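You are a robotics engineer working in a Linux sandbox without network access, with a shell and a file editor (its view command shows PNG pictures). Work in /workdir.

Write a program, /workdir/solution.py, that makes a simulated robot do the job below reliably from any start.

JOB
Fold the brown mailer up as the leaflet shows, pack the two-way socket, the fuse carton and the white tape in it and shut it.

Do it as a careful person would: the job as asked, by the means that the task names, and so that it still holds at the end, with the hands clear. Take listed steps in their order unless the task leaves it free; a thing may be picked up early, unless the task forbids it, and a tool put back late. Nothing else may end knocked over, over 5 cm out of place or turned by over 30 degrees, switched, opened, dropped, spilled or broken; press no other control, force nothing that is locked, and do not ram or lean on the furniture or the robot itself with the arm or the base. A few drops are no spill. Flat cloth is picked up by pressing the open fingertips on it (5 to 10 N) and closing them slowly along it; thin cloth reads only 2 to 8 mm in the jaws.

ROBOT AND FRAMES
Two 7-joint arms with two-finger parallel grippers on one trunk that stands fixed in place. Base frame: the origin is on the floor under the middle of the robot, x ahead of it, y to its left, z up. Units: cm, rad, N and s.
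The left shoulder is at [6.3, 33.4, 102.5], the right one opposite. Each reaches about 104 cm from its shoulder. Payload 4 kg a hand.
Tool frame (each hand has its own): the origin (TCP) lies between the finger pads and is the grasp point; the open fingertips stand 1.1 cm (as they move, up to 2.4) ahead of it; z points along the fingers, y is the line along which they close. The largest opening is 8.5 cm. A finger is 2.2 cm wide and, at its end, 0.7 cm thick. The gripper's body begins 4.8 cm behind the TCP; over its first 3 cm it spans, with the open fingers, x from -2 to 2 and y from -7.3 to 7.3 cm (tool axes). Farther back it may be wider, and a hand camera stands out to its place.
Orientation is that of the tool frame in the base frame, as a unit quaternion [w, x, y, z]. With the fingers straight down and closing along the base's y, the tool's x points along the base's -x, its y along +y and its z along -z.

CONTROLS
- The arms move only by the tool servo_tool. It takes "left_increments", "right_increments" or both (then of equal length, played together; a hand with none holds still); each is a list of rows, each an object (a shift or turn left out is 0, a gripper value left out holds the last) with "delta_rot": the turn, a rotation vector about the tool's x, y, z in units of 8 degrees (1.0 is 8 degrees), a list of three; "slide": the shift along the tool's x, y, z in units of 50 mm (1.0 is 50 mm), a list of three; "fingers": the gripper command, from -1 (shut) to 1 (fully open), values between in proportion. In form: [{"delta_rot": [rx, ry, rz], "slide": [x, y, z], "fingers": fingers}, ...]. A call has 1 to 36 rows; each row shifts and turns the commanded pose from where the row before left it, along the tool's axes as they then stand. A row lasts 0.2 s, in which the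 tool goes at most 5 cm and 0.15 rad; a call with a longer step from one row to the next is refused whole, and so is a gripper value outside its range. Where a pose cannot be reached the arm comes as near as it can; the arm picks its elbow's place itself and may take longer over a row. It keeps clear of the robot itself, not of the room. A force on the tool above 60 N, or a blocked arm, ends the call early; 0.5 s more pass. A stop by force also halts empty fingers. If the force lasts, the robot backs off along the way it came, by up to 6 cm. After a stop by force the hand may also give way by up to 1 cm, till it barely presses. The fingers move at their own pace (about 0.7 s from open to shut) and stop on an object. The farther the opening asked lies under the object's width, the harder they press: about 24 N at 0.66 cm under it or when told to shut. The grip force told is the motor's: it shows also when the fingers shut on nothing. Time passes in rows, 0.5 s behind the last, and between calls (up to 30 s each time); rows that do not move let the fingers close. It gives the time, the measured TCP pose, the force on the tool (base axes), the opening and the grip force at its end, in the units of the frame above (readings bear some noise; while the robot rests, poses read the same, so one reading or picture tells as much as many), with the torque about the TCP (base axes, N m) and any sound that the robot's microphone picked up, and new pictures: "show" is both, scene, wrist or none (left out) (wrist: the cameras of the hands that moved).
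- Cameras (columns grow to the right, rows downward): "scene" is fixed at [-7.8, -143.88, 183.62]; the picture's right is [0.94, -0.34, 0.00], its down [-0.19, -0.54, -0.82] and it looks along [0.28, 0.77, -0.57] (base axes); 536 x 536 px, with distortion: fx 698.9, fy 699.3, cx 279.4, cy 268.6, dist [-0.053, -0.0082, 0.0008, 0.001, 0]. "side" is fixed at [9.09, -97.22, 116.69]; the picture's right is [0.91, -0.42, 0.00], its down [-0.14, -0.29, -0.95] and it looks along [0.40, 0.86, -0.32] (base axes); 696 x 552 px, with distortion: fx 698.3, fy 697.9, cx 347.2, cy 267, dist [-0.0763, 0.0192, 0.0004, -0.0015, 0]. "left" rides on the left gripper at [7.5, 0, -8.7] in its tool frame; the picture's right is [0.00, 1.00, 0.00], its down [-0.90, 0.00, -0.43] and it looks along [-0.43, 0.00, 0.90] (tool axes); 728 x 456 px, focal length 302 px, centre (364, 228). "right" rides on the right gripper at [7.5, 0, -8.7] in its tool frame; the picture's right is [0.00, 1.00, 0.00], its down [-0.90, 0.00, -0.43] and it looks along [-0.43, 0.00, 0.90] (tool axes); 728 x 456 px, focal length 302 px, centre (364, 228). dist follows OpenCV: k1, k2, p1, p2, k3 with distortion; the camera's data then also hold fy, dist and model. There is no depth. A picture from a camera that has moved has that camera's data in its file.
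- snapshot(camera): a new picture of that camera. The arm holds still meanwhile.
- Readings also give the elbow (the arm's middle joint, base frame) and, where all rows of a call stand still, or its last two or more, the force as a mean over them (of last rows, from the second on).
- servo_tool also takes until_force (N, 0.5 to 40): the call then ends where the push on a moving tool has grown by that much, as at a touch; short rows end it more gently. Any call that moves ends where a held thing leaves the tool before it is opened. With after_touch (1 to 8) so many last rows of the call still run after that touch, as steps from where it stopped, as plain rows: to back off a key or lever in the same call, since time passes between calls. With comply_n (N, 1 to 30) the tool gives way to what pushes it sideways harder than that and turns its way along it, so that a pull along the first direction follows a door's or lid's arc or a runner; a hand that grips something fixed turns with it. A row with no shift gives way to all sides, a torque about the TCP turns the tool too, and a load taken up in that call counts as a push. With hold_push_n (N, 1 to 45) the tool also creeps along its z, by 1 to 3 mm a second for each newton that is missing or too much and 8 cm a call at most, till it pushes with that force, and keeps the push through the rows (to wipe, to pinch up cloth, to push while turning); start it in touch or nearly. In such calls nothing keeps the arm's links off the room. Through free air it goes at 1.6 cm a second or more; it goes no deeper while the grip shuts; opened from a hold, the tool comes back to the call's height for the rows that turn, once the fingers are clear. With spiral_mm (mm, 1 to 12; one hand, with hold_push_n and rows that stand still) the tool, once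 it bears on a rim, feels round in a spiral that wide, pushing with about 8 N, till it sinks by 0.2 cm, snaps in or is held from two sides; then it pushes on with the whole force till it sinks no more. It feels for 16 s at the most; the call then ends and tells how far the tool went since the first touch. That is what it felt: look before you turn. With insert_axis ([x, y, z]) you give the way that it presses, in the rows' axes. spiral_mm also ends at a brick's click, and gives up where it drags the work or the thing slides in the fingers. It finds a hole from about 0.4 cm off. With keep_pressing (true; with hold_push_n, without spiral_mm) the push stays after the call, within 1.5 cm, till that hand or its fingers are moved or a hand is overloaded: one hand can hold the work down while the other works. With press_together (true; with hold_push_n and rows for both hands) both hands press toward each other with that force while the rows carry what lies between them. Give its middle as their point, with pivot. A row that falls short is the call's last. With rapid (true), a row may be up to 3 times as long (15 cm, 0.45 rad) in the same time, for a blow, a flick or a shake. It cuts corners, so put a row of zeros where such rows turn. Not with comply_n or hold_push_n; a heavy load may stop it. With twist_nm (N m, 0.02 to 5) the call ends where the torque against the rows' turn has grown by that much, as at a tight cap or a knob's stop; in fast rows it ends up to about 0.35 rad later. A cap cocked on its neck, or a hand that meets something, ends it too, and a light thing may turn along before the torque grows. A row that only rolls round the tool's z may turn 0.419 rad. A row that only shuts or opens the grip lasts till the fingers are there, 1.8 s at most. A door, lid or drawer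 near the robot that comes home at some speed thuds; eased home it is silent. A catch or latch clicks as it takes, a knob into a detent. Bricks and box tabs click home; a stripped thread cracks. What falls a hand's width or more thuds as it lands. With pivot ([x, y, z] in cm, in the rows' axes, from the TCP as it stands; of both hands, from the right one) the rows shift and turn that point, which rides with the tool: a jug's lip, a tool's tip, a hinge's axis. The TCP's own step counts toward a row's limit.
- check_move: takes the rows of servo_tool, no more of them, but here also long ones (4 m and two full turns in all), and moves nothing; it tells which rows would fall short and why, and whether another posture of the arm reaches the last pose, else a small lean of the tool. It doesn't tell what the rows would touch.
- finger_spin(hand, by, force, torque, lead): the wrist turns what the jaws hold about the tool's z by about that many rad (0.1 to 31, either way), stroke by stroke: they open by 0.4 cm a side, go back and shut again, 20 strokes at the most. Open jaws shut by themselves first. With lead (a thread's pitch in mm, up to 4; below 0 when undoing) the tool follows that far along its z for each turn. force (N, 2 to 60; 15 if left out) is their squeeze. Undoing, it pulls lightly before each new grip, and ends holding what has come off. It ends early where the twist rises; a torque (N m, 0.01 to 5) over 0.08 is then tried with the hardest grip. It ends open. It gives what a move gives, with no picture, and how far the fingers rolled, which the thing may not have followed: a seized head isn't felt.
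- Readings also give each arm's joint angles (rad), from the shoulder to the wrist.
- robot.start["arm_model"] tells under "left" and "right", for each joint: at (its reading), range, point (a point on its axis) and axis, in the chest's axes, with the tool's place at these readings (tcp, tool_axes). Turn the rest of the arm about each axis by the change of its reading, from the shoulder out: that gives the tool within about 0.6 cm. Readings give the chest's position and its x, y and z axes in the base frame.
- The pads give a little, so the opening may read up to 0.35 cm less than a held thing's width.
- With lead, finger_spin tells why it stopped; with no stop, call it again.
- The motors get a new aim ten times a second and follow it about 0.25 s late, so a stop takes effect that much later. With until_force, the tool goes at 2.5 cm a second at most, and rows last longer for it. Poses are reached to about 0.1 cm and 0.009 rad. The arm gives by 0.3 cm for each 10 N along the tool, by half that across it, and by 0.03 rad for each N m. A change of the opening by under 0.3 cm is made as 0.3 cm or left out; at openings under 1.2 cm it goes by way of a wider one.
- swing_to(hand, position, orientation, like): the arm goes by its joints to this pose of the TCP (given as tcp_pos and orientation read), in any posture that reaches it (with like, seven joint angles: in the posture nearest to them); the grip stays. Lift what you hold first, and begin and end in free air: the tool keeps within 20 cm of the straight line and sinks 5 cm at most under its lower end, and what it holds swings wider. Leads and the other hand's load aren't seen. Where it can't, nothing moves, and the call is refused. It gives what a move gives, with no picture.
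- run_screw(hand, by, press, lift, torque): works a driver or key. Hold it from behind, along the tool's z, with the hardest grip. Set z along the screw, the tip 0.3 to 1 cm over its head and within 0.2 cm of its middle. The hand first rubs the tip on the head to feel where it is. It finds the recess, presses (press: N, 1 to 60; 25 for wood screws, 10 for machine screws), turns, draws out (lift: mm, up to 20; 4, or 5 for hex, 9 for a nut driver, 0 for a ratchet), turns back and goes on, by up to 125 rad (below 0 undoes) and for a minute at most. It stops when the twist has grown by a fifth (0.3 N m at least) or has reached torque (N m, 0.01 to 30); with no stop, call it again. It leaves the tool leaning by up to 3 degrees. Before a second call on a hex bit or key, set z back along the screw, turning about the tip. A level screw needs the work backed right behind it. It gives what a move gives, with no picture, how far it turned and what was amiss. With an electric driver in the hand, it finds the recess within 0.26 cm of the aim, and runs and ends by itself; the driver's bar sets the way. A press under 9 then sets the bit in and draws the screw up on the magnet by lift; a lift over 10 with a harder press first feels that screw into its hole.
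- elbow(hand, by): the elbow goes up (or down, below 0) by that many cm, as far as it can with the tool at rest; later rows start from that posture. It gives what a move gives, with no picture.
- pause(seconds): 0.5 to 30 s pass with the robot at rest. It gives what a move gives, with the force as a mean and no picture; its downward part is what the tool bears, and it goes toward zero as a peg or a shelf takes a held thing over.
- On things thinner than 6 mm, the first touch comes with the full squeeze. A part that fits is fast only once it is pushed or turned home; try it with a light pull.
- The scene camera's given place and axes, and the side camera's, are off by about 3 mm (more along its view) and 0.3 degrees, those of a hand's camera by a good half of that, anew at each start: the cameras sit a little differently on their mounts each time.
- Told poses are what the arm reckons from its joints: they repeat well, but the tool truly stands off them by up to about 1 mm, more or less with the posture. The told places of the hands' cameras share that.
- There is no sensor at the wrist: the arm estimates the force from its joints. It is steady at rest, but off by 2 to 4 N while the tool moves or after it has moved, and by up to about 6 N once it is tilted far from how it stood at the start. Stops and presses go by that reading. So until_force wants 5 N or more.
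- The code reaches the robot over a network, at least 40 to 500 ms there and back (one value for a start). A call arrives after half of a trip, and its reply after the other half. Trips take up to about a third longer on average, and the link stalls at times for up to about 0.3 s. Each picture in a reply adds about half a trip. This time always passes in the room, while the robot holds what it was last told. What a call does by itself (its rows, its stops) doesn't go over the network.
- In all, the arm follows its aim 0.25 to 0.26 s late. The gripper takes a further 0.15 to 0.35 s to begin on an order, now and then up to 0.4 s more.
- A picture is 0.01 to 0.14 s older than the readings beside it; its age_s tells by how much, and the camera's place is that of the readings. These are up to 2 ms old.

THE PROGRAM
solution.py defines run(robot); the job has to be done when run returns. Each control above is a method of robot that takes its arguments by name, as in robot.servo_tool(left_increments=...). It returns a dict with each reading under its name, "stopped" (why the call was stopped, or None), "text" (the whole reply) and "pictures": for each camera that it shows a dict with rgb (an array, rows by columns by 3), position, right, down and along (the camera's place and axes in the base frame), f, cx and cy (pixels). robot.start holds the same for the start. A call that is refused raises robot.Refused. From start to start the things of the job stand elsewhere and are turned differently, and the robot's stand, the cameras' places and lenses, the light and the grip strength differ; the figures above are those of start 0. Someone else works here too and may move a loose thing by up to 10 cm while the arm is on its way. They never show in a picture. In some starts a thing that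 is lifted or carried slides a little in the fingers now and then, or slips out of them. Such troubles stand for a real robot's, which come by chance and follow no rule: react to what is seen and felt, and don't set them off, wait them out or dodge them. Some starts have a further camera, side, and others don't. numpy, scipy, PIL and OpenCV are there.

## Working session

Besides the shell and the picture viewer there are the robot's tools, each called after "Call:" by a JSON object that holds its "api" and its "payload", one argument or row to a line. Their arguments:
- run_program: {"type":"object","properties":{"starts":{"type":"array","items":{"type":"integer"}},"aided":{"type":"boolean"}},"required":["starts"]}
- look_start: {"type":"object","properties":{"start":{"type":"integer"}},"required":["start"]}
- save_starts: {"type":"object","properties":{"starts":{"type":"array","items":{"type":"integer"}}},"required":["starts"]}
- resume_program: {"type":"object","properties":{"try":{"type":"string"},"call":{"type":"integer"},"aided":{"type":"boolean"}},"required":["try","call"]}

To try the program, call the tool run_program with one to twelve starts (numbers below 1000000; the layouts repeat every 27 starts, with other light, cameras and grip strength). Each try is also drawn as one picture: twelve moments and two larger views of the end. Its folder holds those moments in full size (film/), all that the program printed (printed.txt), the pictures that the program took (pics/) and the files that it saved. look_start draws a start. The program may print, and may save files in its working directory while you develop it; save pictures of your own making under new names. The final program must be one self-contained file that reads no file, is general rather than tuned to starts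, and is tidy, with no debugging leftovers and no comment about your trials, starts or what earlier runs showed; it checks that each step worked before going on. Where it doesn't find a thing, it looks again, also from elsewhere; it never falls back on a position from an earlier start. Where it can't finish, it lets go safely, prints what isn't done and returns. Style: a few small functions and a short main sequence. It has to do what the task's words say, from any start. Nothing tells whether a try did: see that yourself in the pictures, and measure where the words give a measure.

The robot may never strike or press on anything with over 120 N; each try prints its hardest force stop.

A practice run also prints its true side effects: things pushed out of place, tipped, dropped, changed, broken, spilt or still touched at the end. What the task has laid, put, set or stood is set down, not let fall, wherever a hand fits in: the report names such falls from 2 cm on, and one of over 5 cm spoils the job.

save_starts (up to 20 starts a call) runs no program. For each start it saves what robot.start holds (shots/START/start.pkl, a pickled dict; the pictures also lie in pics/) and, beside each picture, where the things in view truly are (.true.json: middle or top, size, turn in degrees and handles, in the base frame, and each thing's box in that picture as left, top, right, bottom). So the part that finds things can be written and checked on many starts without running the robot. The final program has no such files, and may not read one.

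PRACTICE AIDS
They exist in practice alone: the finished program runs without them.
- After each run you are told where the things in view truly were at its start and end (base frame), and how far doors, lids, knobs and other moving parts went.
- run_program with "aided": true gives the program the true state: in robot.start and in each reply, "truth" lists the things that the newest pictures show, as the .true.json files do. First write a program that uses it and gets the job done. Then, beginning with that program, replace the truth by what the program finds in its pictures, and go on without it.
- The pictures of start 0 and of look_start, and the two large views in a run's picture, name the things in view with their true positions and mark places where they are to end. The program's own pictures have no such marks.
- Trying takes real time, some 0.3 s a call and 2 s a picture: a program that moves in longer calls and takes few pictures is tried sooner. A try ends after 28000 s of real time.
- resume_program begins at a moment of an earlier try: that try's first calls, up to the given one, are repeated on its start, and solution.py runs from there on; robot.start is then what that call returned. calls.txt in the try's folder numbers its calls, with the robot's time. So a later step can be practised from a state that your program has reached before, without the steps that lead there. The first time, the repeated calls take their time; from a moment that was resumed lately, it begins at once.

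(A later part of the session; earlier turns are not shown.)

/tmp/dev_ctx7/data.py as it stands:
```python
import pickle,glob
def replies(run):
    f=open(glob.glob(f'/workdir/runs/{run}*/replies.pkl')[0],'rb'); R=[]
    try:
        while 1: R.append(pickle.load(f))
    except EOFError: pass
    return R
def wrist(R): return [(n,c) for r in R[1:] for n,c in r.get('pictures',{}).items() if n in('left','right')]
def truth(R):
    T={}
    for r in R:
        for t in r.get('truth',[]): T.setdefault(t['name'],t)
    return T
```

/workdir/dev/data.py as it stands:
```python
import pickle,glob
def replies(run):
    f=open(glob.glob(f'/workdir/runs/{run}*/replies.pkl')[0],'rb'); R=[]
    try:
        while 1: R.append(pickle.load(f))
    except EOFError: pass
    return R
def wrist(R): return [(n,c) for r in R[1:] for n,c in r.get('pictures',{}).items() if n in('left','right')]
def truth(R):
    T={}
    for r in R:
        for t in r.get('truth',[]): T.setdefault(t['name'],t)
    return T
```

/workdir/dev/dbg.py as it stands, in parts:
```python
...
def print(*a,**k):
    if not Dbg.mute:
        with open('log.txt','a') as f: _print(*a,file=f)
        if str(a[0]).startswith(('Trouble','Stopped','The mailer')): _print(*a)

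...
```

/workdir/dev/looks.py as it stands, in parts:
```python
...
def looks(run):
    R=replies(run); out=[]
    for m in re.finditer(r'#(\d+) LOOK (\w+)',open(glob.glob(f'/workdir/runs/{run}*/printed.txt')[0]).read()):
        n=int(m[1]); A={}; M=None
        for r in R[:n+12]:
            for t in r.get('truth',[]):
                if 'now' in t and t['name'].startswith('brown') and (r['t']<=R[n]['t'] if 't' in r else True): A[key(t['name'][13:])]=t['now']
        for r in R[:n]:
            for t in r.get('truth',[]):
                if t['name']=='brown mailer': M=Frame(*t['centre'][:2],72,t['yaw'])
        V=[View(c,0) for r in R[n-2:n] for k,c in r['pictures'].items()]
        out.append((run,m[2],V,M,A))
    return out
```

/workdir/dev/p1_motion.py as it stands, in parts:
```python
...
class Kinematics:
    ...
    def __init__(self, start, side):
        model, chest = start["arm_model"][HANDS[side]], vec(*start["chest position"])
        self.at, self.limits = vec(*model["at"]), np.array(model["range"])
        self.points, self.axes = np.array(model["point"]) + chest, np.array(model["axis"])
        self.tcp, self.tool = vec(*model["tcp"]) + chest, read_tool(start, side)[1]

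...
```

```bash
cd /workdir/dev; cat dbg.py d5.py lg mk show.py sheet.py ev.py; ls ../runs | tail -8
```

```text
# ---- development only
np.set_printoptions(precision=2,suppress=True,linewidth=200)
class Dbg:
    T={}; last=set(); fresh=set(); box=None; quiet=False; angles={}; dry=False; tag=''
def note(r):
    if 'truth' in r:
        Dbg.fresh=set()
        for t in r['truth']:
            n=t['name'].replace('brown mailer ',''); Dbg.T[n]=t; Dbg.fresh.add(n)
def true_box():
    m=Dbg.T['brown mailer']; yaw=m['yaw']
    return Frame(*m['centre'][:2],72.0,yaw)
ABBR={'lid':'lid','tuck flap':'tuck','left lid wing':'lwing','right lid wing':'rwing'}
def state():
    if not Dbg.T: return ''
    m=Dbg.T['brown mailer']; b=Dbg.box or true_box()
    o=[f"{ABBR.get(n,''.join(w[0] for w in n.split()))}={t['now']:.0f}" for n,t in sorted(Dbg.T.items()) if 'now' in t and n in Dbg.fresh and abs(t['now'])>1.5]
    c=b.local(m['centre'])
    return f"M({c[0]:.1f},{c[1]:.1f}) y{wrap(m['yaw']-b.yaw):.0f}"+(f" tilt{m['tilt']}" if m['tilt'] else '')+' '+' '.join(o)
_move=Arms.move
def dmove(self,ways,step=4.0,tag='',**k):
    Dbg.tag=tag; ok=_move(self,ways,step,**k); note(self.reply)
    R=turn3((0,0,1),(Dbg.box.yaw if Dbg.box else -90))
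    if not ok: print('  !!',[l[:220] for l in self.reply['text'].split('\n') if 'out of reach' in l or 'stopped' in l])
    snd=[l for l in self.reply['text'].split('\n') if 'sound' in l or 'click' in l or 'thud' in l]
    st=state(); new=[w for w in st.split() if w not in Dbg.last]; Dbg.last={w for w in Dbg.last if w.split('=')[0].split('(')[0].rstrip('-0123456789') not in [x.split('=')[0].split('(')[0].rstrip('-0123456789') for x in new]}|set(new)
    big=max(np.linalg.norm(self.reading(s,'force')) for s in ways)>5
    if (not Dbg.quiet and (new or big)) or tag or snd:
        o=[]
        for s in ways:
            e=(self.measured(s)[:3]-ways[s][-1][:3])@R; F=self.reading(s,'force')@R
            o.append(f"{HANDS[s][0]} e({e[0]:.2f},{e[1]:.2f},{e[2]:.2f}) F({F[0]:.0f},{F[1]:.0f},{F[2]:.0f})"+(f" w{float(self.reading(s,'width')):.2f}" if ways[s][-1][6]<8.4 and float(self.reading(s,'width'))>0.05 else ''))
        print(f"#{Dbg.n}",tag,*o,*new,*snd)
    return ok
Arms.move=dmove
def snap(arms,*cams):
    for c in cams:
        r=arms.robot.snapshot(camera=c); note(r)
    print('snap',state())
def joints(arms): print('q',arms.reading(-1,'joint angles'),arms.reading(1,'joint angles'))
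import pickle,os
class Replay:
    def __init__(s,robot):
        s.r=robot; s.Refused=robot.Refused; s.log=[]; s.old=[]; s.f=open('replies.pkl','wb')
        if RESUME:
            f=open(f'/workdir/runs/{RESUME[0]}/replies.pkl','rb')
            s.old=[pickle.load(f) for _ in range(RESUME[1]+1)]
            s.start=s.old.pop(0); Dbg.mute=True
        else: s.start=robot.start
        s.n=0; s.keep(s.start)
    def keep(s,r): pickle.dump(r,s.f); s.f.flush()
    def __getattr__(s,name):
        def call(**k):
            s.n+=1
            if s.old: r=s.old.pop(0)
            else:
                Dbg.mute=False
                try: r=getattr(s.r,name)(**k)
                except s.Refused as e: r={'refused':str(e)}
            s.keep(r); Dbg.n=s.n
            if 'refused' in r: raise s.Refused(r['refused'])
            note(r)
            return r
        return call
Dbg.mute=False; Dbg.n=0
_print=print
def print(*a,**k):
    if not Dbg.mute:
        with open('log.txt','a') as f: _print(*a,file=f)
        if str(a[0]).startswith(('Trouble','Stopped','The mailer')): _print(*a)

def assume(**a):
    for k,v in a.items():
        k=k.replace('_',' '); Dbg.angles[(k[2:],1 if k[0]=='r' else -1) if k[1]==' ' else k]=v

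# ---- dev tracing
def trace(name,fmt):
    f=globals()[name]
    def g(*a,**k):
        try: r=f(*a,**k)
        except Failed as e: print(f'#{Dbg.n}',name,'FAILED',e); raise
        try: print(f'#{Dbg.n}',name,fmt(r,*a,**k))
        except Exception as e: print(name,'fmt',e)
        return r
    globals()[name]=g
def fr(f): return 'None' if f is None else f'({f.origin[0]:.1f},{f.origin[1]:.1f},{f.yaw:.0f})'
def err(f,name):
    if name not in Dbg.T or f is None: return ''
    t=Dbg.T[name]; return f" e({f.origin[0]-t['centre'][0]:.2f},{f.origin[1]-t['centre'][1]:.2f},{0 if name==TAPE else wrap(f.yaw-t['yaw'],180):.1f})"
trace('read_scene',lambda s,job:fr(s.blank)+err(s.blank,'brown mailer')+f' edge {s.near_edge:.0f} '+' '.join(n[:4]+fr(i) for n,i in s.items.items()))
trace('pick',lambda r,job,side,name,*a,**k:f'{HANDS[side]} {name} {r} w={float(job.arms.reading(side,"width")):.2f}')
trace('find_spot',lambda r,*a:f'{r[0]} {r[1].round()}')
trace('slide_blank',lambda r,job,way:fr(way[0])+fr(way[-1])+fr(job.box))
trace('look_for',lambda r,job,side,name:f'{name} {job.box.local(r.origin)[:2]} {r.yaw:.0f}'+err(r,name))
trace('put_in',lambda r,*a:f'{r}')
def short(n): return n if isinstance(n,str) else 'rl'[n[1]<0]+''.join(w[0] for w in n[0].split())
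def report(job,frame,seen,wanted,c,good):
    print(f'#{Dbg.n} LOOK','ok' if good else 'BAD',*[f'{short(n)}:{seen[n]:.0f}' for n in {'lid':0,**wanted}],f'{c:.2f} fit',err(frame,'brown mailer') or fr(frame),'box',err(job.box,'brown mailer') or fr(job.box),state())
    Dbg.box=job.box; Dbg.angles.update(wanted)
def begin(job):
    Dbg.quiet=True; Dbg.job=job
    if Dbg.dry: go_dry()
def go_dry():
    global find_item,fit_mailer,cover,offset_in_hand,lies_well
    Job.view=lambda s,side,**k:s.robot.snapshot(camera='x')
    def lay(job):
        job.arms.move({s:[pose(*job.arms.told[s][:2],110,heading=job.arms.told[s][5])] for s in HANDS})
        for s in sorted(HANDS,key=lambda s:abs(job.arms.told[s][1])): job.arms.swing(s,pose(48,-24*s,110,heading=0))
        stand_by(job); job.box=Dbg.box=Frame(float(os.environ.get('X',44)),0,72,-90); job.room=WORKPLACE.x*0+20
        job.items={SOCKET:Frame(*eval(os.environ.get('S','67,-23,72,100'))),CARTON:Frame(*eval(os.environ.get('C','50,-35,72,-60'))),TAPE:Frame(*eval(os.environ.get('T','70,37,72,0')))}
    STEPS[0]=('lay',lay)
    find_item=lambda v,n,*a,**k:Dbg.job.items[n]
    offset_in_hand=lambda *a:0
    lies_well=lambda *a:True
    fit_mailer=lambda v,f,a,free:(f,{'lid':0,**a})
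    cover=lambda *a:(1,1)
#!/bin/bash
# lg RUN : condensed log
for d in /workdir/runs/$1*; do echo "== $(basename $d)"; grep -vE "^prise|^pressed|heard: click, click$|read_scene|find_spot|put_in True" $d/log.txt | sed -E 's/ M\(.*//; s/two-way //; s/fuse //; s/white //; s/the commanded pose.*//' | awk -v all="$2" '/LOOK ok/ && all=="" {next} {print}' | cut -c1-170; done
#!/bin/bash
# usage: [R="'017_start1',12"] mk files...
cd /workdir/dev; cat "$@" > ../solution.py
cat >> ../solution.py <<F

RESUME=(${R})
_run=run
def run(robot):
    robot=Replay(robot); note(robot.start)
    try: _run(robot)
    except SystemExit: pass
F
python3 -m py_compile ../solution.py
import sys
exec(open('/workdir/dev/ev.py').read())
R=replies(sys.argv[1]); a,b=int(sys.argv[2]),int(sys.argv[3]); hs=sys.argv[4] if len(sys.argv)>4 else 'lr'
for i in range(a,b+1):
    r=R[i]; o=[]
    for s,h in HANDS.items():
        if h[0] in hs and h+'_tcp_pos' in r:
            tcp,ax=read_tool(r,s); w=r[h+'_width']; tip=tcp+ax[:,2]*tip_ahead(w); j=tip+ax[:,1]*w/2*s
            o.append(f"{h[0]} tip{tip-(0,0,72)} jaw{j-(0,0,72)} w{w} F{np.array(r[h+'_force'])}")
    if o: print(i,r['t'],*o,(r['stopped'] or '')[:60])
    if len(sys.argv)>5:
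        print('      ',*[f"{''.join(w[0] for w in t['name'].split()[2:])}={t['now']:.0f}" if 'now' in t else f"M{t['centre'][:2]}{t['yaw']}" for t in r.get('truth',[]) if any(t['name'].endswith(k) for k in sys.argv[5].split(','))])
"""sheet.py RUN PATTERN N x0 y0 x1 y1 scale: the last N pictures, cropped, side by side -> /tmp/a.png"""
import sys,glob,cv2,numpy as np
run,pat,n=sys.argv[1],sys.argv[2],int(sys.argv[3]); F=sorted(glob.glob(f'/workdir/runs/{run}*/pics/*{pat}.png'))[-n:]
I=[cv2.imread(f) for f in F]
if len(sys.argv)>4:
    x0,y0,x1,y1=map(int,sys.argv[4:8]); k=float(sys.argv[8]); I=[cv2.resize(i[y0:y1,x0:x1],None,fx=k,fy=k,interpolation=cv2.INTER_CUBIC) for i in I]
per=max(1,1500//I[0].shape[1]); per=min(per,len(I))
while len(I)%per: I.append(I[0]*0)
cv2.imwrite('/tmp/a.png',np.vstack([np.hstack(I[i:i+per]) for i in range(0,len(I),per)])); print([f.split('/')[-1] for f in F])
import sys,time; sys.path.insert(0,'/workdir/dev')
from data import *
exec(''.join(open('/workdir/dev/'+f).read() for f in('p1_motion.py','p2_model.py','p3_see.py')))
np.set_printoptions(precision=2,suppress=True,linewidth=200)
import json
def pic(p):
    c=json.load(open(p+'.json')); c={k:np.array(v) if isinstance(v,list) else v for k,v in c.items()}; c['rgb']=cv2.imread(p+'.png')[...,::-1]; return c
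054_start19
054_start3
054_start7
055_start0
055_start1
055_start14
055_start16
055_start21
```

```bash
cd /workdir; cat runs/055_start21/log.txt | cut -c1-220; sed -n 55,104p runs/055_start21/calls.txt | cut -c1-200
```

```text
#10 read_scene (50.8,10.8,145) e(-0.10,0.10,0.0) edge 32 two-(52.5,-26.8,258) fuse(73.0,-25.1,206) whit(68.0,29.4,-10)
#10 find_spot 1 [ 59. -30.]
#17 pick right two-way socket True w=3.68
#30 read_scene (50.8,10.8,145) e(-0.10,0.10,0.0) edge 32 two-(58.5,-30.2,258) fuse(73.0,-25.0,206) whit(68.0,29.4,-10)
#30 find_spot -1 [68. 37.]
#37 pick left white tape True w=4.68
#50 read_scene (50.8,10.8,145) e(-0.10,0.10,0.0) edge 32 two-(58.5,-30.2,258) fuse(73.0,-25.1,206) whit(68.2,37.5,-10)
#58 slide_blank (50.8,10.8,-215)(44.0,-0.0,-90)(47.9,7.5,-174)
#66 read_scene (47.9,7.8,-174) e(-0.10,0.15,-0.4) edge 32 two-(58.5,-30.2,258) fuse(73.0,-25.1,206) whit(68.2,37.4,-10)
#75 slide_blank (47.9,7.8,-174)(44.0,-0.0,-90)(44.0,-0.0,-90)
#83 read_scene (43.5,0.2,-92) e(-0.10,0.10,0.4) edge 32 two-(58.5,-30.2,258) fuse(73.0,-25.0,206) whit(68.2,37.4,-10)
Trouble: a pose is out of reach
#99 LOOK BAD lid:0 front:32 rfe:-4 lfe:-15 0.96 fit  e(-0.20,-0.00,0.4) box  e(0.40,-0.20,2.0) M(0.0,0.0) y0 
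#120 LOOK BAD lid:0 front:34 rfe:-7 lfe:-18 0.96 fit  e(-0.20,0.10,0.2) box  e(0.40,-0.20,2.0) M(-0.2,-0.4) y-2 
#141 LOOK BAD lid:0 front:1 rfe:5 lfe:1 0.96 fit  e(-0.20,0.05,0.2) box  e(0.40,-0.10,2.0) M(-0.1,-0.4) y-2 
Stopped: the card does not stay as it should. Not done: fold the front wall, fold the back wall, fold the right ears, fold the left ears, fold the right wall, fold the left wall, place the box, pack the two-way socket, p
55 115.8 s servo_tool
56 123.0 s servo_tool
57 124.1 s servo_tool
58 125.7 s servo_tool
59 129.7 s servo_tool
60 132.0 s servo_tool
61 132.3 s snapshot
62 132.8 s snapshot
63 135.3 s servo_tool
64 135.6 s snapshot
65 136.1 s snapshot
66 139.4 s servo_tool
67 146.7 s servo_tool
68 147.0 s snapshot
69 147.4 s snapshot
70 150.1 s servo_tool
71 151.5 s servo_tool
72 159.6 s servo_tool
73 162.2 s servo_tool
74 163.4 s servo_tool
75 165.7 s servo_tool
76 169.1 s servo_tool
77 172.1 s servo_tool
78 172.4 s snapshot
79 172.8 s snapshot
80 174.8 s servo_tool
81 175.2 s snapshot
82 175.6 s snapshot
83 178.9 s servo_tool
84 185.0 s servo_tool
85 187.4 s servo_tool
86 190.9 s servo_tool
87 195.5 s servo_tool
88 198.3 s servo_tool
89 199.8 s servo_tool
90 200.8 s servo_tool
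91 205.8 s servo_tool
92 208.4 s servo_tool
93 210.2 s servo_tool
94 216.2 s servo_tool
95 220.0 s servo_tool
96 225.3 s servo_tool
97 225.6 s snapshot
98 226.1 s snapshot
99 227.6 s servo_tool
100 233.6 s servo_tool
101 236.1 s servo_tool
102 240.9 s servo_tool
103 245.6 s servo_tool
104 248.3 s servo_tool
```

```bash
cd /workdir; cat > /tmp/q.py <<'E'
exec(open('/workdir/dev/ev.py').read())
R=replies('055_start21')
for i in range(84,142):
    r=R[i]
    t=r.get('text','')
    if 'reach' in t or r.get('stopped'): print(i,[l for l in t.split('\n') if 'reach' in l or 'stop' in l])
for i in range(84,96):
    print(i,np.array(R[i]['left_joint angles']),np.array(R[i]['right_joint angles']))
print(R[0]['arm_model']['right']['range'])
E
python3 /tmp/q.py; python3 dev/show.py 055_start21 84 141 lr "mailer,front wall" | cut -c1-230
```

```text
91 ['right hand out of reach, approached as far as the arm can: row 7 (row 7: the arm would meet the other arm; short by 2.4 cm and 0.0 rad)']
92 ['right hand out of reach, approached as far as the arm can: row 5 (row 5: the arm would meet the other arm; short by 0.7 cm and 0.0 rad)']
84 [ 0.52  0.43  0.47  2.1  -0.3   0.68  1.2 ] [-0.11  0.09  0.3   1.71 -0.03  1.34  0.42]
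85 [ 0.73  0.48  0.76  2.11 -0.5   0.74  0.35] [-0.11  0.09  0.3   1.71 -0.03  1.34  0.42]
86 [ 0.73  0.48  0.76  2.11 -0.5   0.74  0.36] [ 0.08  0.41 -0.11  2.08  0.07  0.65  0.82]
87 [ 0.73  0.48  0.76  2.11 -0.5   0.74  0.35] [ 0.64  0.45  0.63  2.1  -0.41  0.71 -1.31]
88 [ 0.8   1.12  0.57  1.19 -0.68  1.38 -0.13] [ 0.63  0.45  0.63  2.1  -0.41  0.71 -1.31]
89 [ 0.8   1.13  0.57  1.19 -0.68  1.37 -0.13] [ 0.63  0.45  0.63  2.1  -0.41  0.71 -1.31]
90 [ 0.8   1.13  0.57  1.2  -0.68  1.35 -0.13] [ 0.63  0.45  0.63  2.1  -0.41  0.71 -1.31]
91 [ 0.8   1.13  0.57  1.2  -0.68  1.35 -0.13] [ 0.61  0.56 -0.25  1.99  0.31  0.59 -2.64]
92 [ 0.8   1.13  0.57  1.2  -0.68  1.35 -0.13] [ 0.39  0.57 -0.56  1.96  0.52  0.72 -2.84]
93 [ 0.8   1.03  0.6   1.17 -0.64  1.49 -0.16] [ 0.39  0.57 -0.56  1.96  0.52  0.72 -2.84]
94 [ 0.8   1.03  0.6   1.17 -0.64  1.49 -0.16] [-0.66  0.81 -1.31  2.05  0.92  1.06 -0.06]
95 [ 0.54  0.41  0.5   2.09 -0.29  0.7   1.2 ] [-0.66  0.8  -1.31  2.05  0.92  1.06 -0.06]
[[-3.05433, 3.05433], [-2.19911, 2.19911], [-3.05433, 3.05433], [0.03491, 2.53073], [-3.05433, 3.05433], [-2.04204, 2.04204], [-3.05433, 3.05433]]
84 185.0 r tip[ 38.09 -45.98  32.  ] jaw[ 38.09 -45.98  32.  ] w0.0 F[ 0.5 -0.9  0.2] l tip[40.98 26.99 11.93] jaw[44.66 29.12 11.92] w8.52 F[-0.2 -0.5 -0.7] 
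       M[43.6, 0.1]-92.0 fw=0
85 187.4 r tip[ 38.09 -45.97  32.01] jaw[ 38.09 -45.97  32.01] w0.0 F[-0.4 -0.7  0.2] l tip[41.06 26.96 11.99] jaw[41.05 31.22 11.99] w8.52 F[ 0.3  0.4 -1.1] 
       M[43.6, 0.1]-92.0 fw=0
86 190.9 r tip[ 41.04 -26.98  11.98] jaw[ 44.72 -29.08  11.96] w8.48 F[ 0.  -0.7 -0.8] l tip[41.08 26.97 12.01] jaw[41.09 31.23 12.01] w8.52 F[ 0.4  0.2 -1. ] 
       M[43.6, 0.1]-92.0
87 195.5 r tip[ 41.06 -27.    12.02] jaw[ 36.82 -26.98  12.02] w8.48 F[ 0.1 -0.8 -1.2] l tip[41.09 26.97 12.  ] jaw[41.1  31.23 12.  ] w8.52 F[ 0.1  0.1 -1.3] 
       M[43.6, 0.1]-92.0
88 198.3 r tip[ 41.08 -27.01  12.02] jaw[ 36.84 -27.01  12.02] w8.48 F[-0.5 -0.7 -0.8] l tip[46.98  1.59  1.42] jaw[46.98  5.85  1.41] w8.52 F[ 0.9  0.5 -1.1] 
       M[43.6, 0.1]-92.0 fw=0
89 199.8 r tip[ 41.01 -26.99  12.05] jaw[ 36.77 -26.99  12.05] w8.48 F[-0.6 -0.7 -0.8] l tip[46.98  1.54  0.64] jaw[46.98  5.82  0.64] w8.56 F[-5.2  4.8 23.6] 
       M[43.6, 0.1]-92.0 fw=0
90 200.8 r tip[ 41.02 -27.    12.04] jaw[ 36.78 -27.    12.04] w8.48 F[-0.5 -0.7 -0.9] l tip[46.98  1.55  0.62] jaw[46.97  5.83  0.62] w8.56 F[-1.3 -0.7 21.8] 
       M[43.6, 0.1]-92.0 fw=0
91 205.8 r tip[35.51 -4.99  8.62] jaw[31.27 -5.    8.4 ] w8.48 F[ 0.3  0.2 -0.1] l tip[46.98  1.57  0.62] jaw[46.97  5.85  0.62] w8.56 F[-1.4 -0.5 21.9] 
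       M[43.6, 0.1]-92.0 fw=0
92 208.4 r tip[35.4  -5.01 10.94] jaw[31.17 -5.02 10.71] w8.48 F[-1.3  0.  -0.4] l tip[46.98  1.57  0.62] jaw[46.97  5.85  0.62] w8.56 F[-1.3 -0.4 21.7] 
       M[43.6, 0.1]-92.0 fw=0
93 210.2 r tip[35.41 -5.02 10.89] jaw[31.17 -5.03 10.67] w8.48 F[-1.2  0.1 -0.5] l tip[46.82  1.9   7.56] jaw[46.82  6.16  7.56] w8.52 F[ 1.5 -1.2 -0.3] 
       M[43.6, 0.2]-92.0 fw=0
94 216.2 r tip[ 41.05 -27.    11.94] jaw[ 41.05 -27.    11.94] w0.0 F[ 0.3  0.2 -0.8] l tip[46.82  1.89  7.52] jaw[46.82  6.15  7.52] w8.52 F[ 1.4 -1.  -0.2] 
       M[43.6, 0.2]-92.0 fw=0
95 220.0 r tip[ 41.04 -27.01  11.95] jaw[ 41.04 -27.01  11.95] w0.0 F[ 0.2  0.2 -0.8] l tip[40.91 27.16 11.34] jaw[40.91 27.16 11.34] w0.0 F[ 0.5 -0.7 -1.7] 
       M[43.6, 0.2]-92.0
96 225.3 r tip[ 43.98 -20.97  28.01] jaw[ 43.98 -20.97  28.01] w0.0 F[ 0.7  0.8 -0.9] l tip[44.13 21.15 27.53] jaw[44.13 21.15 27.53] w0.0 F[ 0.4  1.4 -1.1] 
       M[43.6, 0.2]-92.0
       M[43.6, 0.2]-92.0
       M[43.6, 0.2]-92.0
99 227.6 r tip[ 41.01 -26.98  19.98] jaw[ 41.01 -26.98  19.98] w0.0 F[-0.8 -0.2  0.9] l tip[40.96 27.07 19.74] jaw[40.96 27.07 19.74] w0.0 F[0.6 0.9 2.1] 
       M[43.6, 0.2]-92.0
100 233.6 r tip[ 41.03 -26.98  20.  ] jaw[ 41.03 -26.98  20.  ] w0.0 F[-0.5 -0.3  0.2] l tip[40.88 27.03 11.83] jaw[44.58 29.14 11.81] w8.52 F[-1.3 -0.3  0.1] 
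       M[43.6, 0.2]-92.0
101 236.1 r tip[ 41.02 -26.98  20.  ] jaw[ 41.02 -26.98  20.  ] w0.0 F[-0.5 -0.3  0.5] l tip[41.01 27.03 11.95] jaw[41.   31.29 11.94] w8.52 F[0.2 0.3 1.5] 
       M[43.6, 0.2]-92.0
102 240.9 r tip[ 41.02 -26.98  11.98] jaw[ 44.72 -29.08  11.98] w8.52 F[-0.5  0.3 -1.3] l tip[41.01 27.04 11.94] jaw[41.02 31.3  11.93] w8.52 F[0.1 0.4 1.4] 
       M[43.6, 0.2]-92.0
103 245.6 r tip[ 41.07 -26.93  11.98] jaw[ 36.81 -26.93  11.97] w8.52 F[0.2 0.4 0.2] l tip[41.01 27.04 11.94] jaw[41.02 31.3  11.94] w8.52 F[0.1 0.4 1.3] 
       M[43.6, 0.2]-92.0
104 248.3 r tip[ 41.07 -26.97  11.97] jaw[ 36.81 -26.98  11.95] w8.52 F[0.  0.6 0.2] l tip[46.83  1.63  1.31] jaw[46.85  5.89  1.33] w8.52 F[ 2.   0.1 -0.8] 
       M[43.6, 0.2]-92.0 fw=0
105 249.8 r tip[ 41.02 -26.96  11.99] jaw[ 36.76 -26.97  11.97] w8.52 F[-0.1  0.6  0.3] l tip[46.78  1.61  0.61] jaw[46.8   5.89  0.62] w8.56 F[-6.5  4.7 26.3] 
       M[43.6, 0.2]-92.0 fw=0
106 250.8 r tip[ 41.04 -26.97  11.98] jaw[ 36.78 -26.98  11.96] w8.52 F[-0.3  0.6  0.2] l tip[46.78  1.64  0.61] jaw[46.79  5.92  0.6 ] w8.56 F[ 0.1 -0.6 23.6] 
       M[43.6, 0.2]-92.0 fw=0
107 253.8 r tip[32.17 -7.44 10.14] jaw[30.78 -7.45  9.58] w3.0 F[ 0.1  0.1 -1. ] l tip[46.78  1.65  0.61] jaw[46.78  5.93  0.6 ] w8.56 F[ 1.3 -0.4 23.3] 
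       M[43.6, 0.2]-92.0 fw=0
108 255.9 r tip[32.35 -7.47  0.92] jaw[30.96 -7.48  0.36] w3.0 F[-0.2 -0.2 -1.1] l tip[46.78  1.65  0.61] jaw[46.78  5.93  0.6 ] w8.56 F[ 1.2 -0.3 22.9] 
       M[43.6, 0.2]-92.0 fw=0
109 262.9 r tip[42.9  -7.39  4.82] jaw[41.51 -7.4   4.26] w3.0 F[0.9 0.8 0.7] l tip[46.78  1.65  0.61] jaw[46.78  5.93  0.6 ] w8.56 F[ 1.1 -0.3 22.9] 
       M[43.6, 0.2]-92.0 fw=-0
110 267.1 r tip[44.43 -7.38  2.79] jaw[43.04 -7.39  2.23] w3.0 F[1.3 0.3 0.4] l tip[46.78  1.65  0.61] jaw[46.78  5.93  0.6 ] w8.56 F[ 1.2 -0.3 23.2] 
       M[43.6, 0.2]-92.0 fw=-0
111 277.9 r tip[44.43 -7.35  2.79] jaw[43.04 -7.36  2.23] w3.0 F[1.1 0.2 0.6] l tip[46.78  1.66  0.61] jaw[46.78  5.94  0.6 ] w8.56 F[ 1.3 -0.3 23. ] 
       M[43.6, 0.2]-92.0 fw=-0
112 280.9 r tip[38.63 -7.39  5.84] jaw[37.25 -7.4   5.27] w3.0 F[ 0.2 -1.1  0.4] l tip[46.78  1.66  0.61] jaw[46.78  5.94  0.6 ] w8.56 F[ 1.4 -0.3 22.8] 
       M[43.6, 0.2]-92.0 fw=-0
113 283.7 r tip[ 41.98 -19.87  11.99] jaw[ 38.98 -22.9   11.98] w8.52 F[-0.7 -0.7 -0.5] l tip[46.78  1.66  0.61] jaw[46.79  5.94  0.6 ] w8.56 F[ 1.1  0.1 23. ] 
       M[43.6, 0.2]-92.0 fw=-0
114 285.3 r tip[ 41.98 -19.9   11.99] jaw[ 38.97 -22.91  11.99] w8.52 F[-1.1 -0.7  0. ] l tip[46.86  1.64  8.51] jaw[46.87  5.9   8.52] w8.52 F[ 0.1 -0.9 -1. ] 
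       M[43.6, 0.2]-92.0 fw=-0
115 289.2 r tip[ 40.92 -26.91  11.95] jaw[ 40.92 -26.91  11.95] w0.0 F[-0.7 -0.3 -0.4] l tip[46.88  1.62  8.5 ] jaw[46.89  5.88  8.51] w8.52 F[ 0.5 -0.9 -1. ] 
       M[43.6, 0.2]-92.0 fw=-0
116 293.2 r tip[ 40.94 -26.87  11.95] jaw[ 40.94 -26.87  11.95] w0.0 F[-1.  -0.3 -0.1] l tip[41.01 27.07 11.94] jaw[41.01 27.07 11.94] w0.0 F[ 1.   0.8 -1. ] 
       M[43.6, 0.2]-92.0
117 298.4 r tip[ 43.93 -20.92  28.01] jaw[ 43.93 -20.92  28.01] w0.0 F[-0.8 -0.3 -0.5] l tip[44.18 21.04 27.93] jaw[44.18 21.04 27.93] w0.0 F[ 2.5  0.1 -2.2] 
       M[43.6, 0.2]-92.0
       M[43.6, 0.2]-92.0
       M[43.6, 0.2]-92.0
120 300.9 r tip[ 41.05 -26.91  20.02] jaw[ 41.05 -26.91  20.02] w0.0 F[-0.5  0.5 -0.7] l tip[40.98 27.07 20.02] jaw[40.98 27.07 20.02] w0.0 F[ 1.5  0.3 -0.6] 
       M[43.6, 0.2]-92.0
121 307.0 r tip[ 40.96 -26.96  20.04] jaw[ 40.96 -26.96  20.04] w0.0 F[ 0.3  0.  -1.4] l tip[40.96 26.98 11.94] jaw[44.65 29.1  11.91] w8.52 F[-0.9  1.2 -0.6] 
       M[43.6, 0.2]-92.0
122 309.5 r tip[ 40.95 -26.95  20.04] jaw[ 40.95 -26.95  20.04] w0.0 F[ 0.   0.3 -1.2] l tip[40.95 27.02 11.96] jaw[40.96 31.28 11.98] w8.52 F[ 2.5  0.  -0.3] 
       M[43.6, 0.2]-92.0
123 314.3 r tip[ 40.98 -27.02  11.9 ] jaw[ 44.68 -29.13  11.9 ] w8.52 F[-1.4  0.4  0.3] l tip[40.96 27.03 11.98] jaw[40.98 31.29 12.  ] w8.52 F[ 2.7  0.1 -0.5] 
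       M[43.6, 0.2]-92.0
124 318.9 r tip[ 41.   -26.95  11.97] jaw[ 36.74 -26.97  11.95] w8.52 F[ 0.9 -0.2 -0.5] l tip[40.96 27.01 11.98] jaw[40.98 31.27 12.  ] w8.52 F[ 2.5 -0.1 -0.6] 
       M[43.6, 0.2]-92.0
125 321.6 r tip[ 41.01 -26.98  11.96] jaw[ 36.75 -27.01  11.95] w8.52 F[ 0.9 -0.3 -0.5] l tip[46.92  1.61  1.41] jaw[46.94  5.87  1.41] w8.52 F[ 1.6 -0.7 -1.3] 
       M[43.6, 0.2]-92.0 fw=-0
126 323.2 r tip[ 40.97 -26.97  11.99] jaw[ 36.71 -27.    11.97] w8.52 F[ 1.1 -0.3 -0.6] l tip[46.89  1.59  0.62] jaw[46.91  5.87  0.63] w8.56 F[-5.7  3.8 24. ] 
       M[43.6, 0.1]-92.0 fw=0
127 324.1 r tip[ 40.98 -26.99  11.97] jaw[ 36.72 -27.02  11.96] w8.52 F[ 1.  -0.2 -0.6] l tip[46.89  1.62  0.62] jaw[46.91  5.9   0.6 ] w8.56 F[ 2.  -1.1 21.5] 
       M[43.6, 0.1]-92.0 fw=0
128 326.6 r tip[32.2  -7.53 10.17] jaw[30.79 -7.54  9.59] w3.04 F[ 0.5 -0.4 -1.6] l tip[46.88  1.63  0.62] jaw[46.9   5.91  0.6 ] w8.56 F[ 2.1 -1.2 21.1] 
       M[43.6, 0.1]-92.0 fw=0
129 328.2 r tip[32.25 -7.55  0.86] jaw[30.84 -7.55  0.29] w3.04 F[-0.8 -0.1 -1.3] l tip[46.88  1.63  0.62] jaw[46.9   5.91  0.6 ] w8.56 F[ 1.7 -0.8 21.3] 
       M[43.6, 0.1]-92.0 fw=0
130 335.2 r tip[42.87 -7.52  4.81] jaw[41.47 -7.53  4.23] w3.04 F[ 0.7  0.6 -0.4] l tip[46.88  1.64  0.62] jaw[46.9   5.92  0.6 ] w8.56 F[ 1.9 -1.  21.1] 
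       M[43.6, 0.1]-92.0 fw=1
131 339.4 r tip[44.39 -7.52  2.81] jaw[42.99 -7.53  2.23] w3.04 F[ 0.8  0.6 -1.1] l tip[46.88  1.64  0.62] jaw[46.9   5.92  0.6 ] w8.56 F[ 1.9 -0.9 21. ] 
       M[43.6, 0.1]-92.0 fw=1
132 350.2 r tip[44.39 -7.51  2.83] jaw[42.99 -7.52  2.25] w3.04 F[ 0.8  0.8 -1. ] l tip[46.88  1.64  0.62] jaw[46.9   5.92  0.6 ] w8.56 F[ 1.9 -0.9 21.1] 
       M[43.6, 0.1]-92.0 fw=1
133 353.2 r tip[38.56 -7.56  5.74] jaw[37.15 -7.57  5.16] w3.04 F[ 1.1 -1.2 -0.5] l tip[46.88  1.64  0.62] jaw[46.9   5.92  0.6 ] w8.56 F[ 2.1 -0.9 21. ] 
       M[43.6, 0.1]-92.0 fw=1
134 356.1 r tip[ 41.95 -19.98  12.01] jaw[ 38.96 -23.01  12.01] w8.52 F[0.9 0.5 0.2] l tip[46.88  1.64  0.62] jaw[46.89  5.92  0.61] w8.56 F[ 1.8 -0.7 20.8] 
       M[43.6, 0.1]-92.0 fw=1
135 357.7 r tip[ 41.94 -19.96  12.02] jaw[ 38.95 -22.99  12.02] w8.52 F[0.5 0.3 0.2] l tip[46.88  1.6   8.62] jaw[46.9   5.86  8.62] w8.52 F[ 1.7  0.7 -1.6] 
       M[43.6, 0.1]-92.0 fw=1
136 361.7 r tip[ 40.97 -27.04  11.92] jaw[ 40.97 -27.04  11.92] w0.0 F[ 0.4 -0.8 -0.3] l tip[46.92  1.57  8.57] jaw[46.94  5.83  8.57] w8.52 F[ 1.9  0.2 -2.1] 
       M[43.6, 0.1]-92.0 fw=1
137 365.6 r tip[ 40.98 -27.02  11.94] jaw[ 40.98 -27.02  11.94] w0.0 F[-0.1 -0.7 -0.8] l tip[41.05 27.03 11.99] jaw[41.05 27.03 11.99] w0.0 F[ 1.7 -0.2 -1.4] 
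       M[43.6, 0.1]-92.0
138 371.6 r tip[ 43.9  -21.02  27.89] jaw[ 43.9  -21.02  27.89] w0.0 F[-0.4 -0.5 -0.6] l tip[44.19 20.94 27.94] jaw[44.19 20.94 27.94] w0.0 F[ 2.   0.5 -1.2] 
       M[43.6, 0.1]-92.0
       M[43.6, 0.1]-92.0
       M[43.6, 0.1]-92.0
141 374.0 r tip[ 40.98 -27.06  19.96] jaw[ 40.98 -27.06  19.96] w0.0 F[0.3 0.3 0.4] l tip[41.11 27.05 20.05] jaw[41.11 27.05 20.05] w0.0 F[ 0.9  0.2 -2.1] 
       M[43.6, 0.1]-92.0
```

```bash
cd /workdir; cat > /tmp/q.py <<'E'
exec(open('/workdir/dev/ev.py').read())
import glob,os
for d in sorted(glob.glob('/workdir/runs/05[45]*')):
    R=replies(os.path.basename(d))
    for i,r in enumerate(R):
        if 'left_force' in r and r['left_force'][2]>15:
            for j in (i+2,):
                q=R[j]; print(os.path.basename(d),j,np.array(q['left_joint angles']),np.array(q['right_joint angles']),q['left_elbow'],q['right_elbow'],q['left_tcp_pos'],q['right_tcp_pos'])
            break
    for i,r in enumerate(R):
        if 'out of reach' in r.get('text',''): print('   ',i,[l[-110:] for l in r['text'].split('\n') if 'reach' in l])
E
python3 /tmp/q.py; python3 dev/sheet.py 055_start21 '' 1 >/dev/null; ls runs/055_start21 runs/055_start21/film; cat dev/dry; sed -n 1,200p dev/fake.py | head -80
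```

```text
054_start0 73 [ 0.41  1.01 -0.32  1.43  0.06  1.02 -0.67] [ 1.19  0.71  0.3   2.14 -0.47  0.32 -2.08] [38.69, 19.21, 125.12] [16.71, -7.7, 134.4] [40.92, 1.6, 73.75] [28.46, -2.57, 74.1]
054_start19 126 [ 0.62  1.08  0.18  1.19 -0.35  1.24 -0.33] [ 1.26  0.8   0.61  2.01 -0.82  0.53 -1.64] [36.6, 11.89, 122.3] [16.08, -4.2, 131.5] [47.5, 1.62, 73.63] [34.95, -2.43, 74.3]
    77 ['d as far as the arm can: row 5 (row 5: joint 4 at its end (1 is at the shoulder); short by 2.0 cm and 0.0 rad)']
    78 ['d as far as the arm can: row 6 (row 6: joint 4 at its end (1 is at the shoulder); short by 0.8 cm and 0.0 rad)']
054_start3 93 [ 0.42  1.03 -0.3   1.38  0.05  1.07 -0.65] [ 1.06  0.7   0.15  2.11 -0.14  0.3  -2.37] [39.1, 19.01, 124.31] [19.9, -9.48, 134.5] [42.41, 1.66, 73.63] [29.95, -2.58, 74.06]
054_start7 85 [ 0.72  1.1   0.4   1.2  -0.54  1.29 -0.21] [ 1.11  0.76  0.39  2.01 -0.55  0.44 -1.9 ] [34.5, 8.58, 121.41] [19.41, -7.2, 132.91] [47.41, 1.57, 73.58] [34.89, -2.62, 74.2]
055_start0 74 [ 0.47  1.   -0.21  1.41 -0.04  1.04 -0.58] [ 1.27  0.73  0.43  2.13 -0.7   0.37 -1.85] [37.77, 17.5, 125.3] [14.9, -6.31, 133.71] [41.42, 1.64, 73.75] [28.91, -2.59, 74.1]
055_start1 75 [ 0.32  1.14 -0.47  1.18  0.23  1.21 -0.72] [ 1.31  0.83  0.69  2.01 -0.91  0.58 -1.57] [42.29, 21.71, 120.49] [14.89, -2.9, 130.5] [47.45, 1.63, 73.58] [34.99, -2.68, 74.06]
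055_start14 90 [ 0.56  1.07  0.06  1.19 -0.26  1.22 -0.39] [ 1.08  0.75  0.35  2.01 -0.49  0.42 -1.94] [37.6, 13.7, 122.51] [20.11, -7.71, 133.11] [47.43, 1.61, 73.62] [34.98, -2.59, 74.06]
055_start16 74 [ 0.64  1.09  0.23  1.17 -0.4   1.26 -0.3 ] [ 1.25  0.81  0.61  2.   -0.83  0.54 -1.63] [36.3, 11.12, 121.9] [16.3, -4.01, 131.19] [47.79, 1.54, 73.62] [35.41, -2.59, 74.08]
055_start21 91 [ 0.8   1.13  0.57  1.2  -0.68  1.35 -0.13] [ 0.61  0.56 -0.25  1.99  0.31  0.59 -2.64] [33.11, 6.1, 120.2] [24.6, -20.82, 138.19] [47.37, 1.57, 73.63] [35.45, -4.99, 81.73]
    91 ['approached as far as the arm can: row 7 (row 7: the arm would meet the other arm; short by 2.4 cm and 0.0 rad)']
    92 ['approached as far as the arm can: row 5 (row 5: the arm would meet the other arm; short by 0.7 cm and 0.0 rad)']
runs/055_start21:
calls.txt
film
film.png
log.txt
pics
printed.txt
replies.pkl
solution.py

runs/055_start21/film:
00_0s.png
01_27s.png
02_53s.png
03_73s.png
04_92s.png
05_111s.png
06_147s.png
07_179s.png
08_220s.png
09_263s.png
10_327s.png
11_381s.png
#!/bin/bash
python3 /workdir/dev/fake.py ${1:-1} | sed 's/[lr]\/[a-z]*:\(-0.[01]\|0.[0-7]\)(\(pad\|fing\).) //g; s/[lr]\/[a-z]*:\(1\.[0-9]\|0\.[89]\)([a-z+-]*) //g; s/HANDS:\(1\.[2-9]\|2\..\)([^)]*)//' | awk 'NF>1'
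"""dry run: python3 dev/fake.py START  (runs solution.py against ideal kinematics, prints clearances)"""
import sys,pickle,json,glob,os,numpy as np,importlib.util
from scipy.spatial import ConvexHull,cKDTree
from scipy.spatial.transform import Rotation as Rot
os.chdir('/tmp')
sp=importlib.util.spec_from_file_location('S','/workdir/solution.py'); S=importlib.util.module_from_spec(sp); sp.loader.exec_module(S)
def surf(P,d=0.35):
    P=np.array(P,float); H=ConvexHull(P); o=[]
    for a,b,c in P[H.simplices]:
        n=int(max(np.linalg.norm(b-a),np.linalg.norm(c-a),np.linalg.norm(c-b))/d)+1
        i,j=np.mgrid[:n+1,:n+1]; m=i+j<=n
        o.append(a+np.outer(i[m]/n,b-a)+np.outer(j[m]/n,c-a))
    o=np.vstack(o); return o[np.unique(np.round(o/(d*0.7)),axis=0,return_index=True)[1]]
def link(pts,r,hx):
    return [(x,y+r*np.cos(t),z+r*np.sin(t)) for y,z in pts for t in np.arange(8)*np.pi/4 for x in (-hx,hx)]
def cyl(r,z0,z1): return [(r*np.cos(t),r*np.sin(t),z) for t in np.arange(16)*np.pi/8 for z in (z0,z1)]
CACHE={}
def hand(w):
    w=round(w*4)/4
    if w in CACHE: return CACHE[w]
    Z=13.84; th=np.arcsin((w/2+0.75-1.32)/5.75); py,pz=1.32+5.75*np.sin(th),6.09+5.75*np.cos(th); tip=pz+4.45
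    da=np.radians(40.06)-th-np.radians(6.7); cy,cz=3.06+3.17*np.cos(da),5.49+3.17*np.sin(da)
    parts={}
    for s,n in ((1,'+'),(-1,'-')):
        M=np.array([1,s,1])
        parts['pad'+n]=np.array([(x,y,z) for x in (-1.1,1.1) for y in (w/2,w/2+0.65) for z in (tip,tip-3.75)])*M
        parts['fing'+n]=np.array(link([(py,pz),(py+1.8,pz-0.65)],0.6,1.35)+[(x,y,tip-0.65) for x in (-0.8,0.8) for y in (w/2+0.6,w/2+1.22)])*M
        parts['coup'+n]=np.array(link([(py+1.8,pz-0.65),(cy,cz)],0.62,1.35))*M
        parts['driv'+n]=np.array(link([(3.06,5.49),(cy,cz)],0.65,1.35))*M
        parts['knuck'+n]=np.array(link([(1.32,6.09),(py,pz)],0.6,1.95))*M
    parts['base']=cyl(3.75,-1,3)+[(x,y,z) for x in (-3,3) for y in (-4.2,4.2) for z in (4,6.3)]+[(x,y,7.5) for x in (-1.9,1.9) for y in (-2,2)]
    parts['wrist']=cyl(4.6,-21,-1)
    Rc=Rot.from_euler('y',-25.5,degrees=True).as_matrix()
    parts['cam']=[np.array([7.5,0,Z-8.7])+Rc@np.array([x,y,z]) for x in (-2.1,2.1) for y in (-2.1,2.1) for z in (0,-2.4)]+[(3.5,y,1) for y in (-1,1)]
    parts['vis']=[(x,y,z) for x in (3,7.2) for y in (-4.5,4.5) for z in (-1.5,-4.5)]
    P=[surf(v,0.2 if k[:3] in('pad','fin') else 0.35 if k not in('wrist','vis') else 0.7)-[0,0,Z] for k,v in parts.items()]
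    N=np.concatenate([[k]*len(p) for k,p in zip(parts,P)]); CACHE[w]=np.vstack(P),N
    return CACHE[w]
def panel_cloud(angles):
    import cv2
    out={}
    for n,(_,_,_,o) in S.PANELS.items():
        o=np.array(o,np.float32); g=np.mgrid[o[:,0].min():o[:,0].max():0.2,o[:,1].min():o[:,1].max():0.2].reshape(2,-1).T
        g=g[[cv2.pointPolygonTest(o,(float(a),float(b)),False)>=0 for a,b in g]]
        e=np.vstack([np.linspace(a,b,int(np.linalg.norm(b-a)/0.2)+2) for a,b in zip(o,np.roll(o,-1,0))])
        out[n]=np.vstack([g,e])
    return out
FLAT=panel_cloud({})
FROM=int(os.environ.get('FROM',0))
TO=int(os.environ.get('TO',9999))
LOW=[]
def where():
    import traceback
    return '>'.join(f"{f.name}{f.lineno if i==0 else ''}" for i,f in enumerate([f for f in traceback.extract_stack() if f.filename.endswith('solution.py') and f.name not in('run','dmove','move','go','both','call','g')]))
class Fake:
    class Refused(Exception): pass
    def __init__(s,n):
        s.start=pickle.load(open(f'/workdir/shots/{n}/start.pkl','rb')); s.t=0
        s.K={k:S.Kinematics(s.start,k) for k in S.HANDS}; s.q={k:s.K[k].at.copy() for k in S.HANDS}
        s.T={k:list(S.read_tool(s.start,k)) for k in S.HANDS}; s.w={k:8.5 for k in S.HANDS}; s.n=0; s.key=None
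        t=[x for f in glob.glob(f'/workdir/shots/{n}/pics/*.true.json') for x in (lambda t:t if isinstance(t,list) else t['things'])(json.load(open(f)))]
        s.start['truth']=[x for x in t if 'now' not in x]
    def reply(s):
        r={'stopped':None,'text':'','t':s.t,'pictures':{}}
        for k,h in S.HANDS.items():
            r.update({h+'_tcp_pos':s.T[k][0],h+'_orientation':np.roll(Rot.from_matrix(s.T[k][1]).as_quat(),1),h+'_force':[0,0,0],h+"_width":max(s.w[k],4.1),h+'_joint angles':s.q[k],h+'_grip_force':0})
        return r
    def follow(s,k):
        K,q=s.K[k],s.q[k]; tcp,tool=s.T[k]
        for i in range(12):
            at,ax,pts,axes=K.forward(q); e=np.r_[(tcp-at)/30,Rot.from_matrix(tool@ax.T).as_rotvec()]
            if np.linalg.norm(e)<2e-3: break
            J=np.vstack([np.cross(axes,at-pts).T/30,axes.T]); q=np.clip(q+J.T@np.linalg.solve(J@J.T+1e-3*np.eye(6),e),*K.limits.T)
        s.q[k]=q; return np.linalg.norm(e)
    def panels(s):
        A=S.Dbg.angles; b=S.Dbg.box; key=(repr(A),tuple(b.origin) if b else 0)
        if key!=s.key:
            s.key=key; s.trees={}
            if b:
                for n in S.PANELS:
```

```bash
cd /workdir; cat > /tmp/q.py <<'E'
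exec(open('/workdir/dev/ev.py').read())
import glob,os,re
for d in ['055_start1','055_start16','055_start0','055_start21']:
    R=replies(d); L=[int(m) for m in re.findall(r'#(\d+) LOOK',open(f'/workdir/runs/{d}/log.txt').read())]
    print(d)
    for s in ('left','right'):
        print('  ',s[0],' '.join(f"{R[i-3][s+'_joint angles'][2]:5.2f}" for i in L),' | y',' '.join(f"{R[i-3][s+'_elbow'][1]:3.0f}" for i in L))
    print('   stand-by',[(R[i]['left_joint angles'][2],R[i]['right_joint angles'][2]) for i in [int(m) for m in re.findall(r'#(\d+) read_scene',open(f'/workdir/runs/{d}/log.txt').read())]])
    e=[(np.linalg.norm(np.subtract(r['left_elbow'],r['right_elbow'])),i) for i,r in enumerate(R) if 'left_elbow' in r]
    print('   min elbow gap',[(round(a),b) for a,b in sorted(e)[::6][:8]])
E
python3 /tmp/q.py
```

```text
055_start1
   l -0.29 -0.52 -0.54 -0.75 -0.74 -0.71 -0.56 -0.50 -0.50 -0.50 -0.50  0.10  0.08  | y  35  37  38  40  40  39  42  42  42  41  41  34  34
   r  0.99  0.96  0.95  0.82  0.83  0.39  0.30  0.14  0.40  0.39  0.38  0.42  0.46  | y -24 -25 -25 -26 -26 -30 -31 -33 -30 -30 -30 -30 -29
   stand-by [(0.3, 0.279), (0.342, 0.272), (-0.12, 0.321), (-0.463, 0.599)]
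   min elbow gap [(33, 425), (36, 448), (36, 442), (40, 83), (41, 55), (43, 79), (46, 86), (48, 73)]
055_start16
   l  0.68  0.49  0.39  0.19 -0.00 -0.10 -0.15 -0.03 -0.02 -0.04 -0.05 -0.06 -0.09  | y  27  29  30  32  33  34  37  35  35  36  36  36  36
   r  0.78  0.79  0.56  0.48  0.32  0.15  0.10 -0.41 -0.35 -0.46 -0.45 -0.45 -0.45  | y -26 -26 -28 -29 -30 -32 -34 -40 -39 -41 -41 -41 -41
   stand-by [(0.312, 0.244), (0.356, 0.218), (0.323, 0.272), (0.471, 0.506)]
   min elbow gap [(25, 75), (31, 56), (34, 54), (37, 85), (38, 71), (45, 70), (47, 86), (49, 212)]
055_start0
   l  0.01 -0.30 -0.36 -0.59 -0.72 -0.83 -0.67 -0.46 -0.46 -0.47 -0.47 -0.22  | y  33  34  35  36  36  37  44  41  41  41  41  38
   r  0.55  0.63  0.31  0.15  0.08 -0.18 -0.28 -0.43 -0.34 -0.33 -0.33 -0.34  | y -32 -31 -32 -33 -33 -34 -39 -41 -39 -39 -39 -39
   stand-by [(0.295, 0.295), (0.339, 0.265), (0.271, 0.314), (-0.082, 0.396)]
   min elbow gap [(32, 75), (37, 76), (41, 107), (45, 433), (48, 71), (50, 436), (52, 101), (54, 235)]
055_start21
   l  1.27  1.24  1.22  | y  20  20  20
   r -0.91 -0.07 -0.05  | y -42 -34 -34
   stand-by [(0.232, 0.267), (0.335, 0.312), (0.394, 0.408), (0.784, 0.473), (1.007, 0.305)]
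   min elbow gap [(25, 131), (28, 74), (29, 70), (34, 57), (37, 89), (40, 114), (43, 127), (50, 124)]
```

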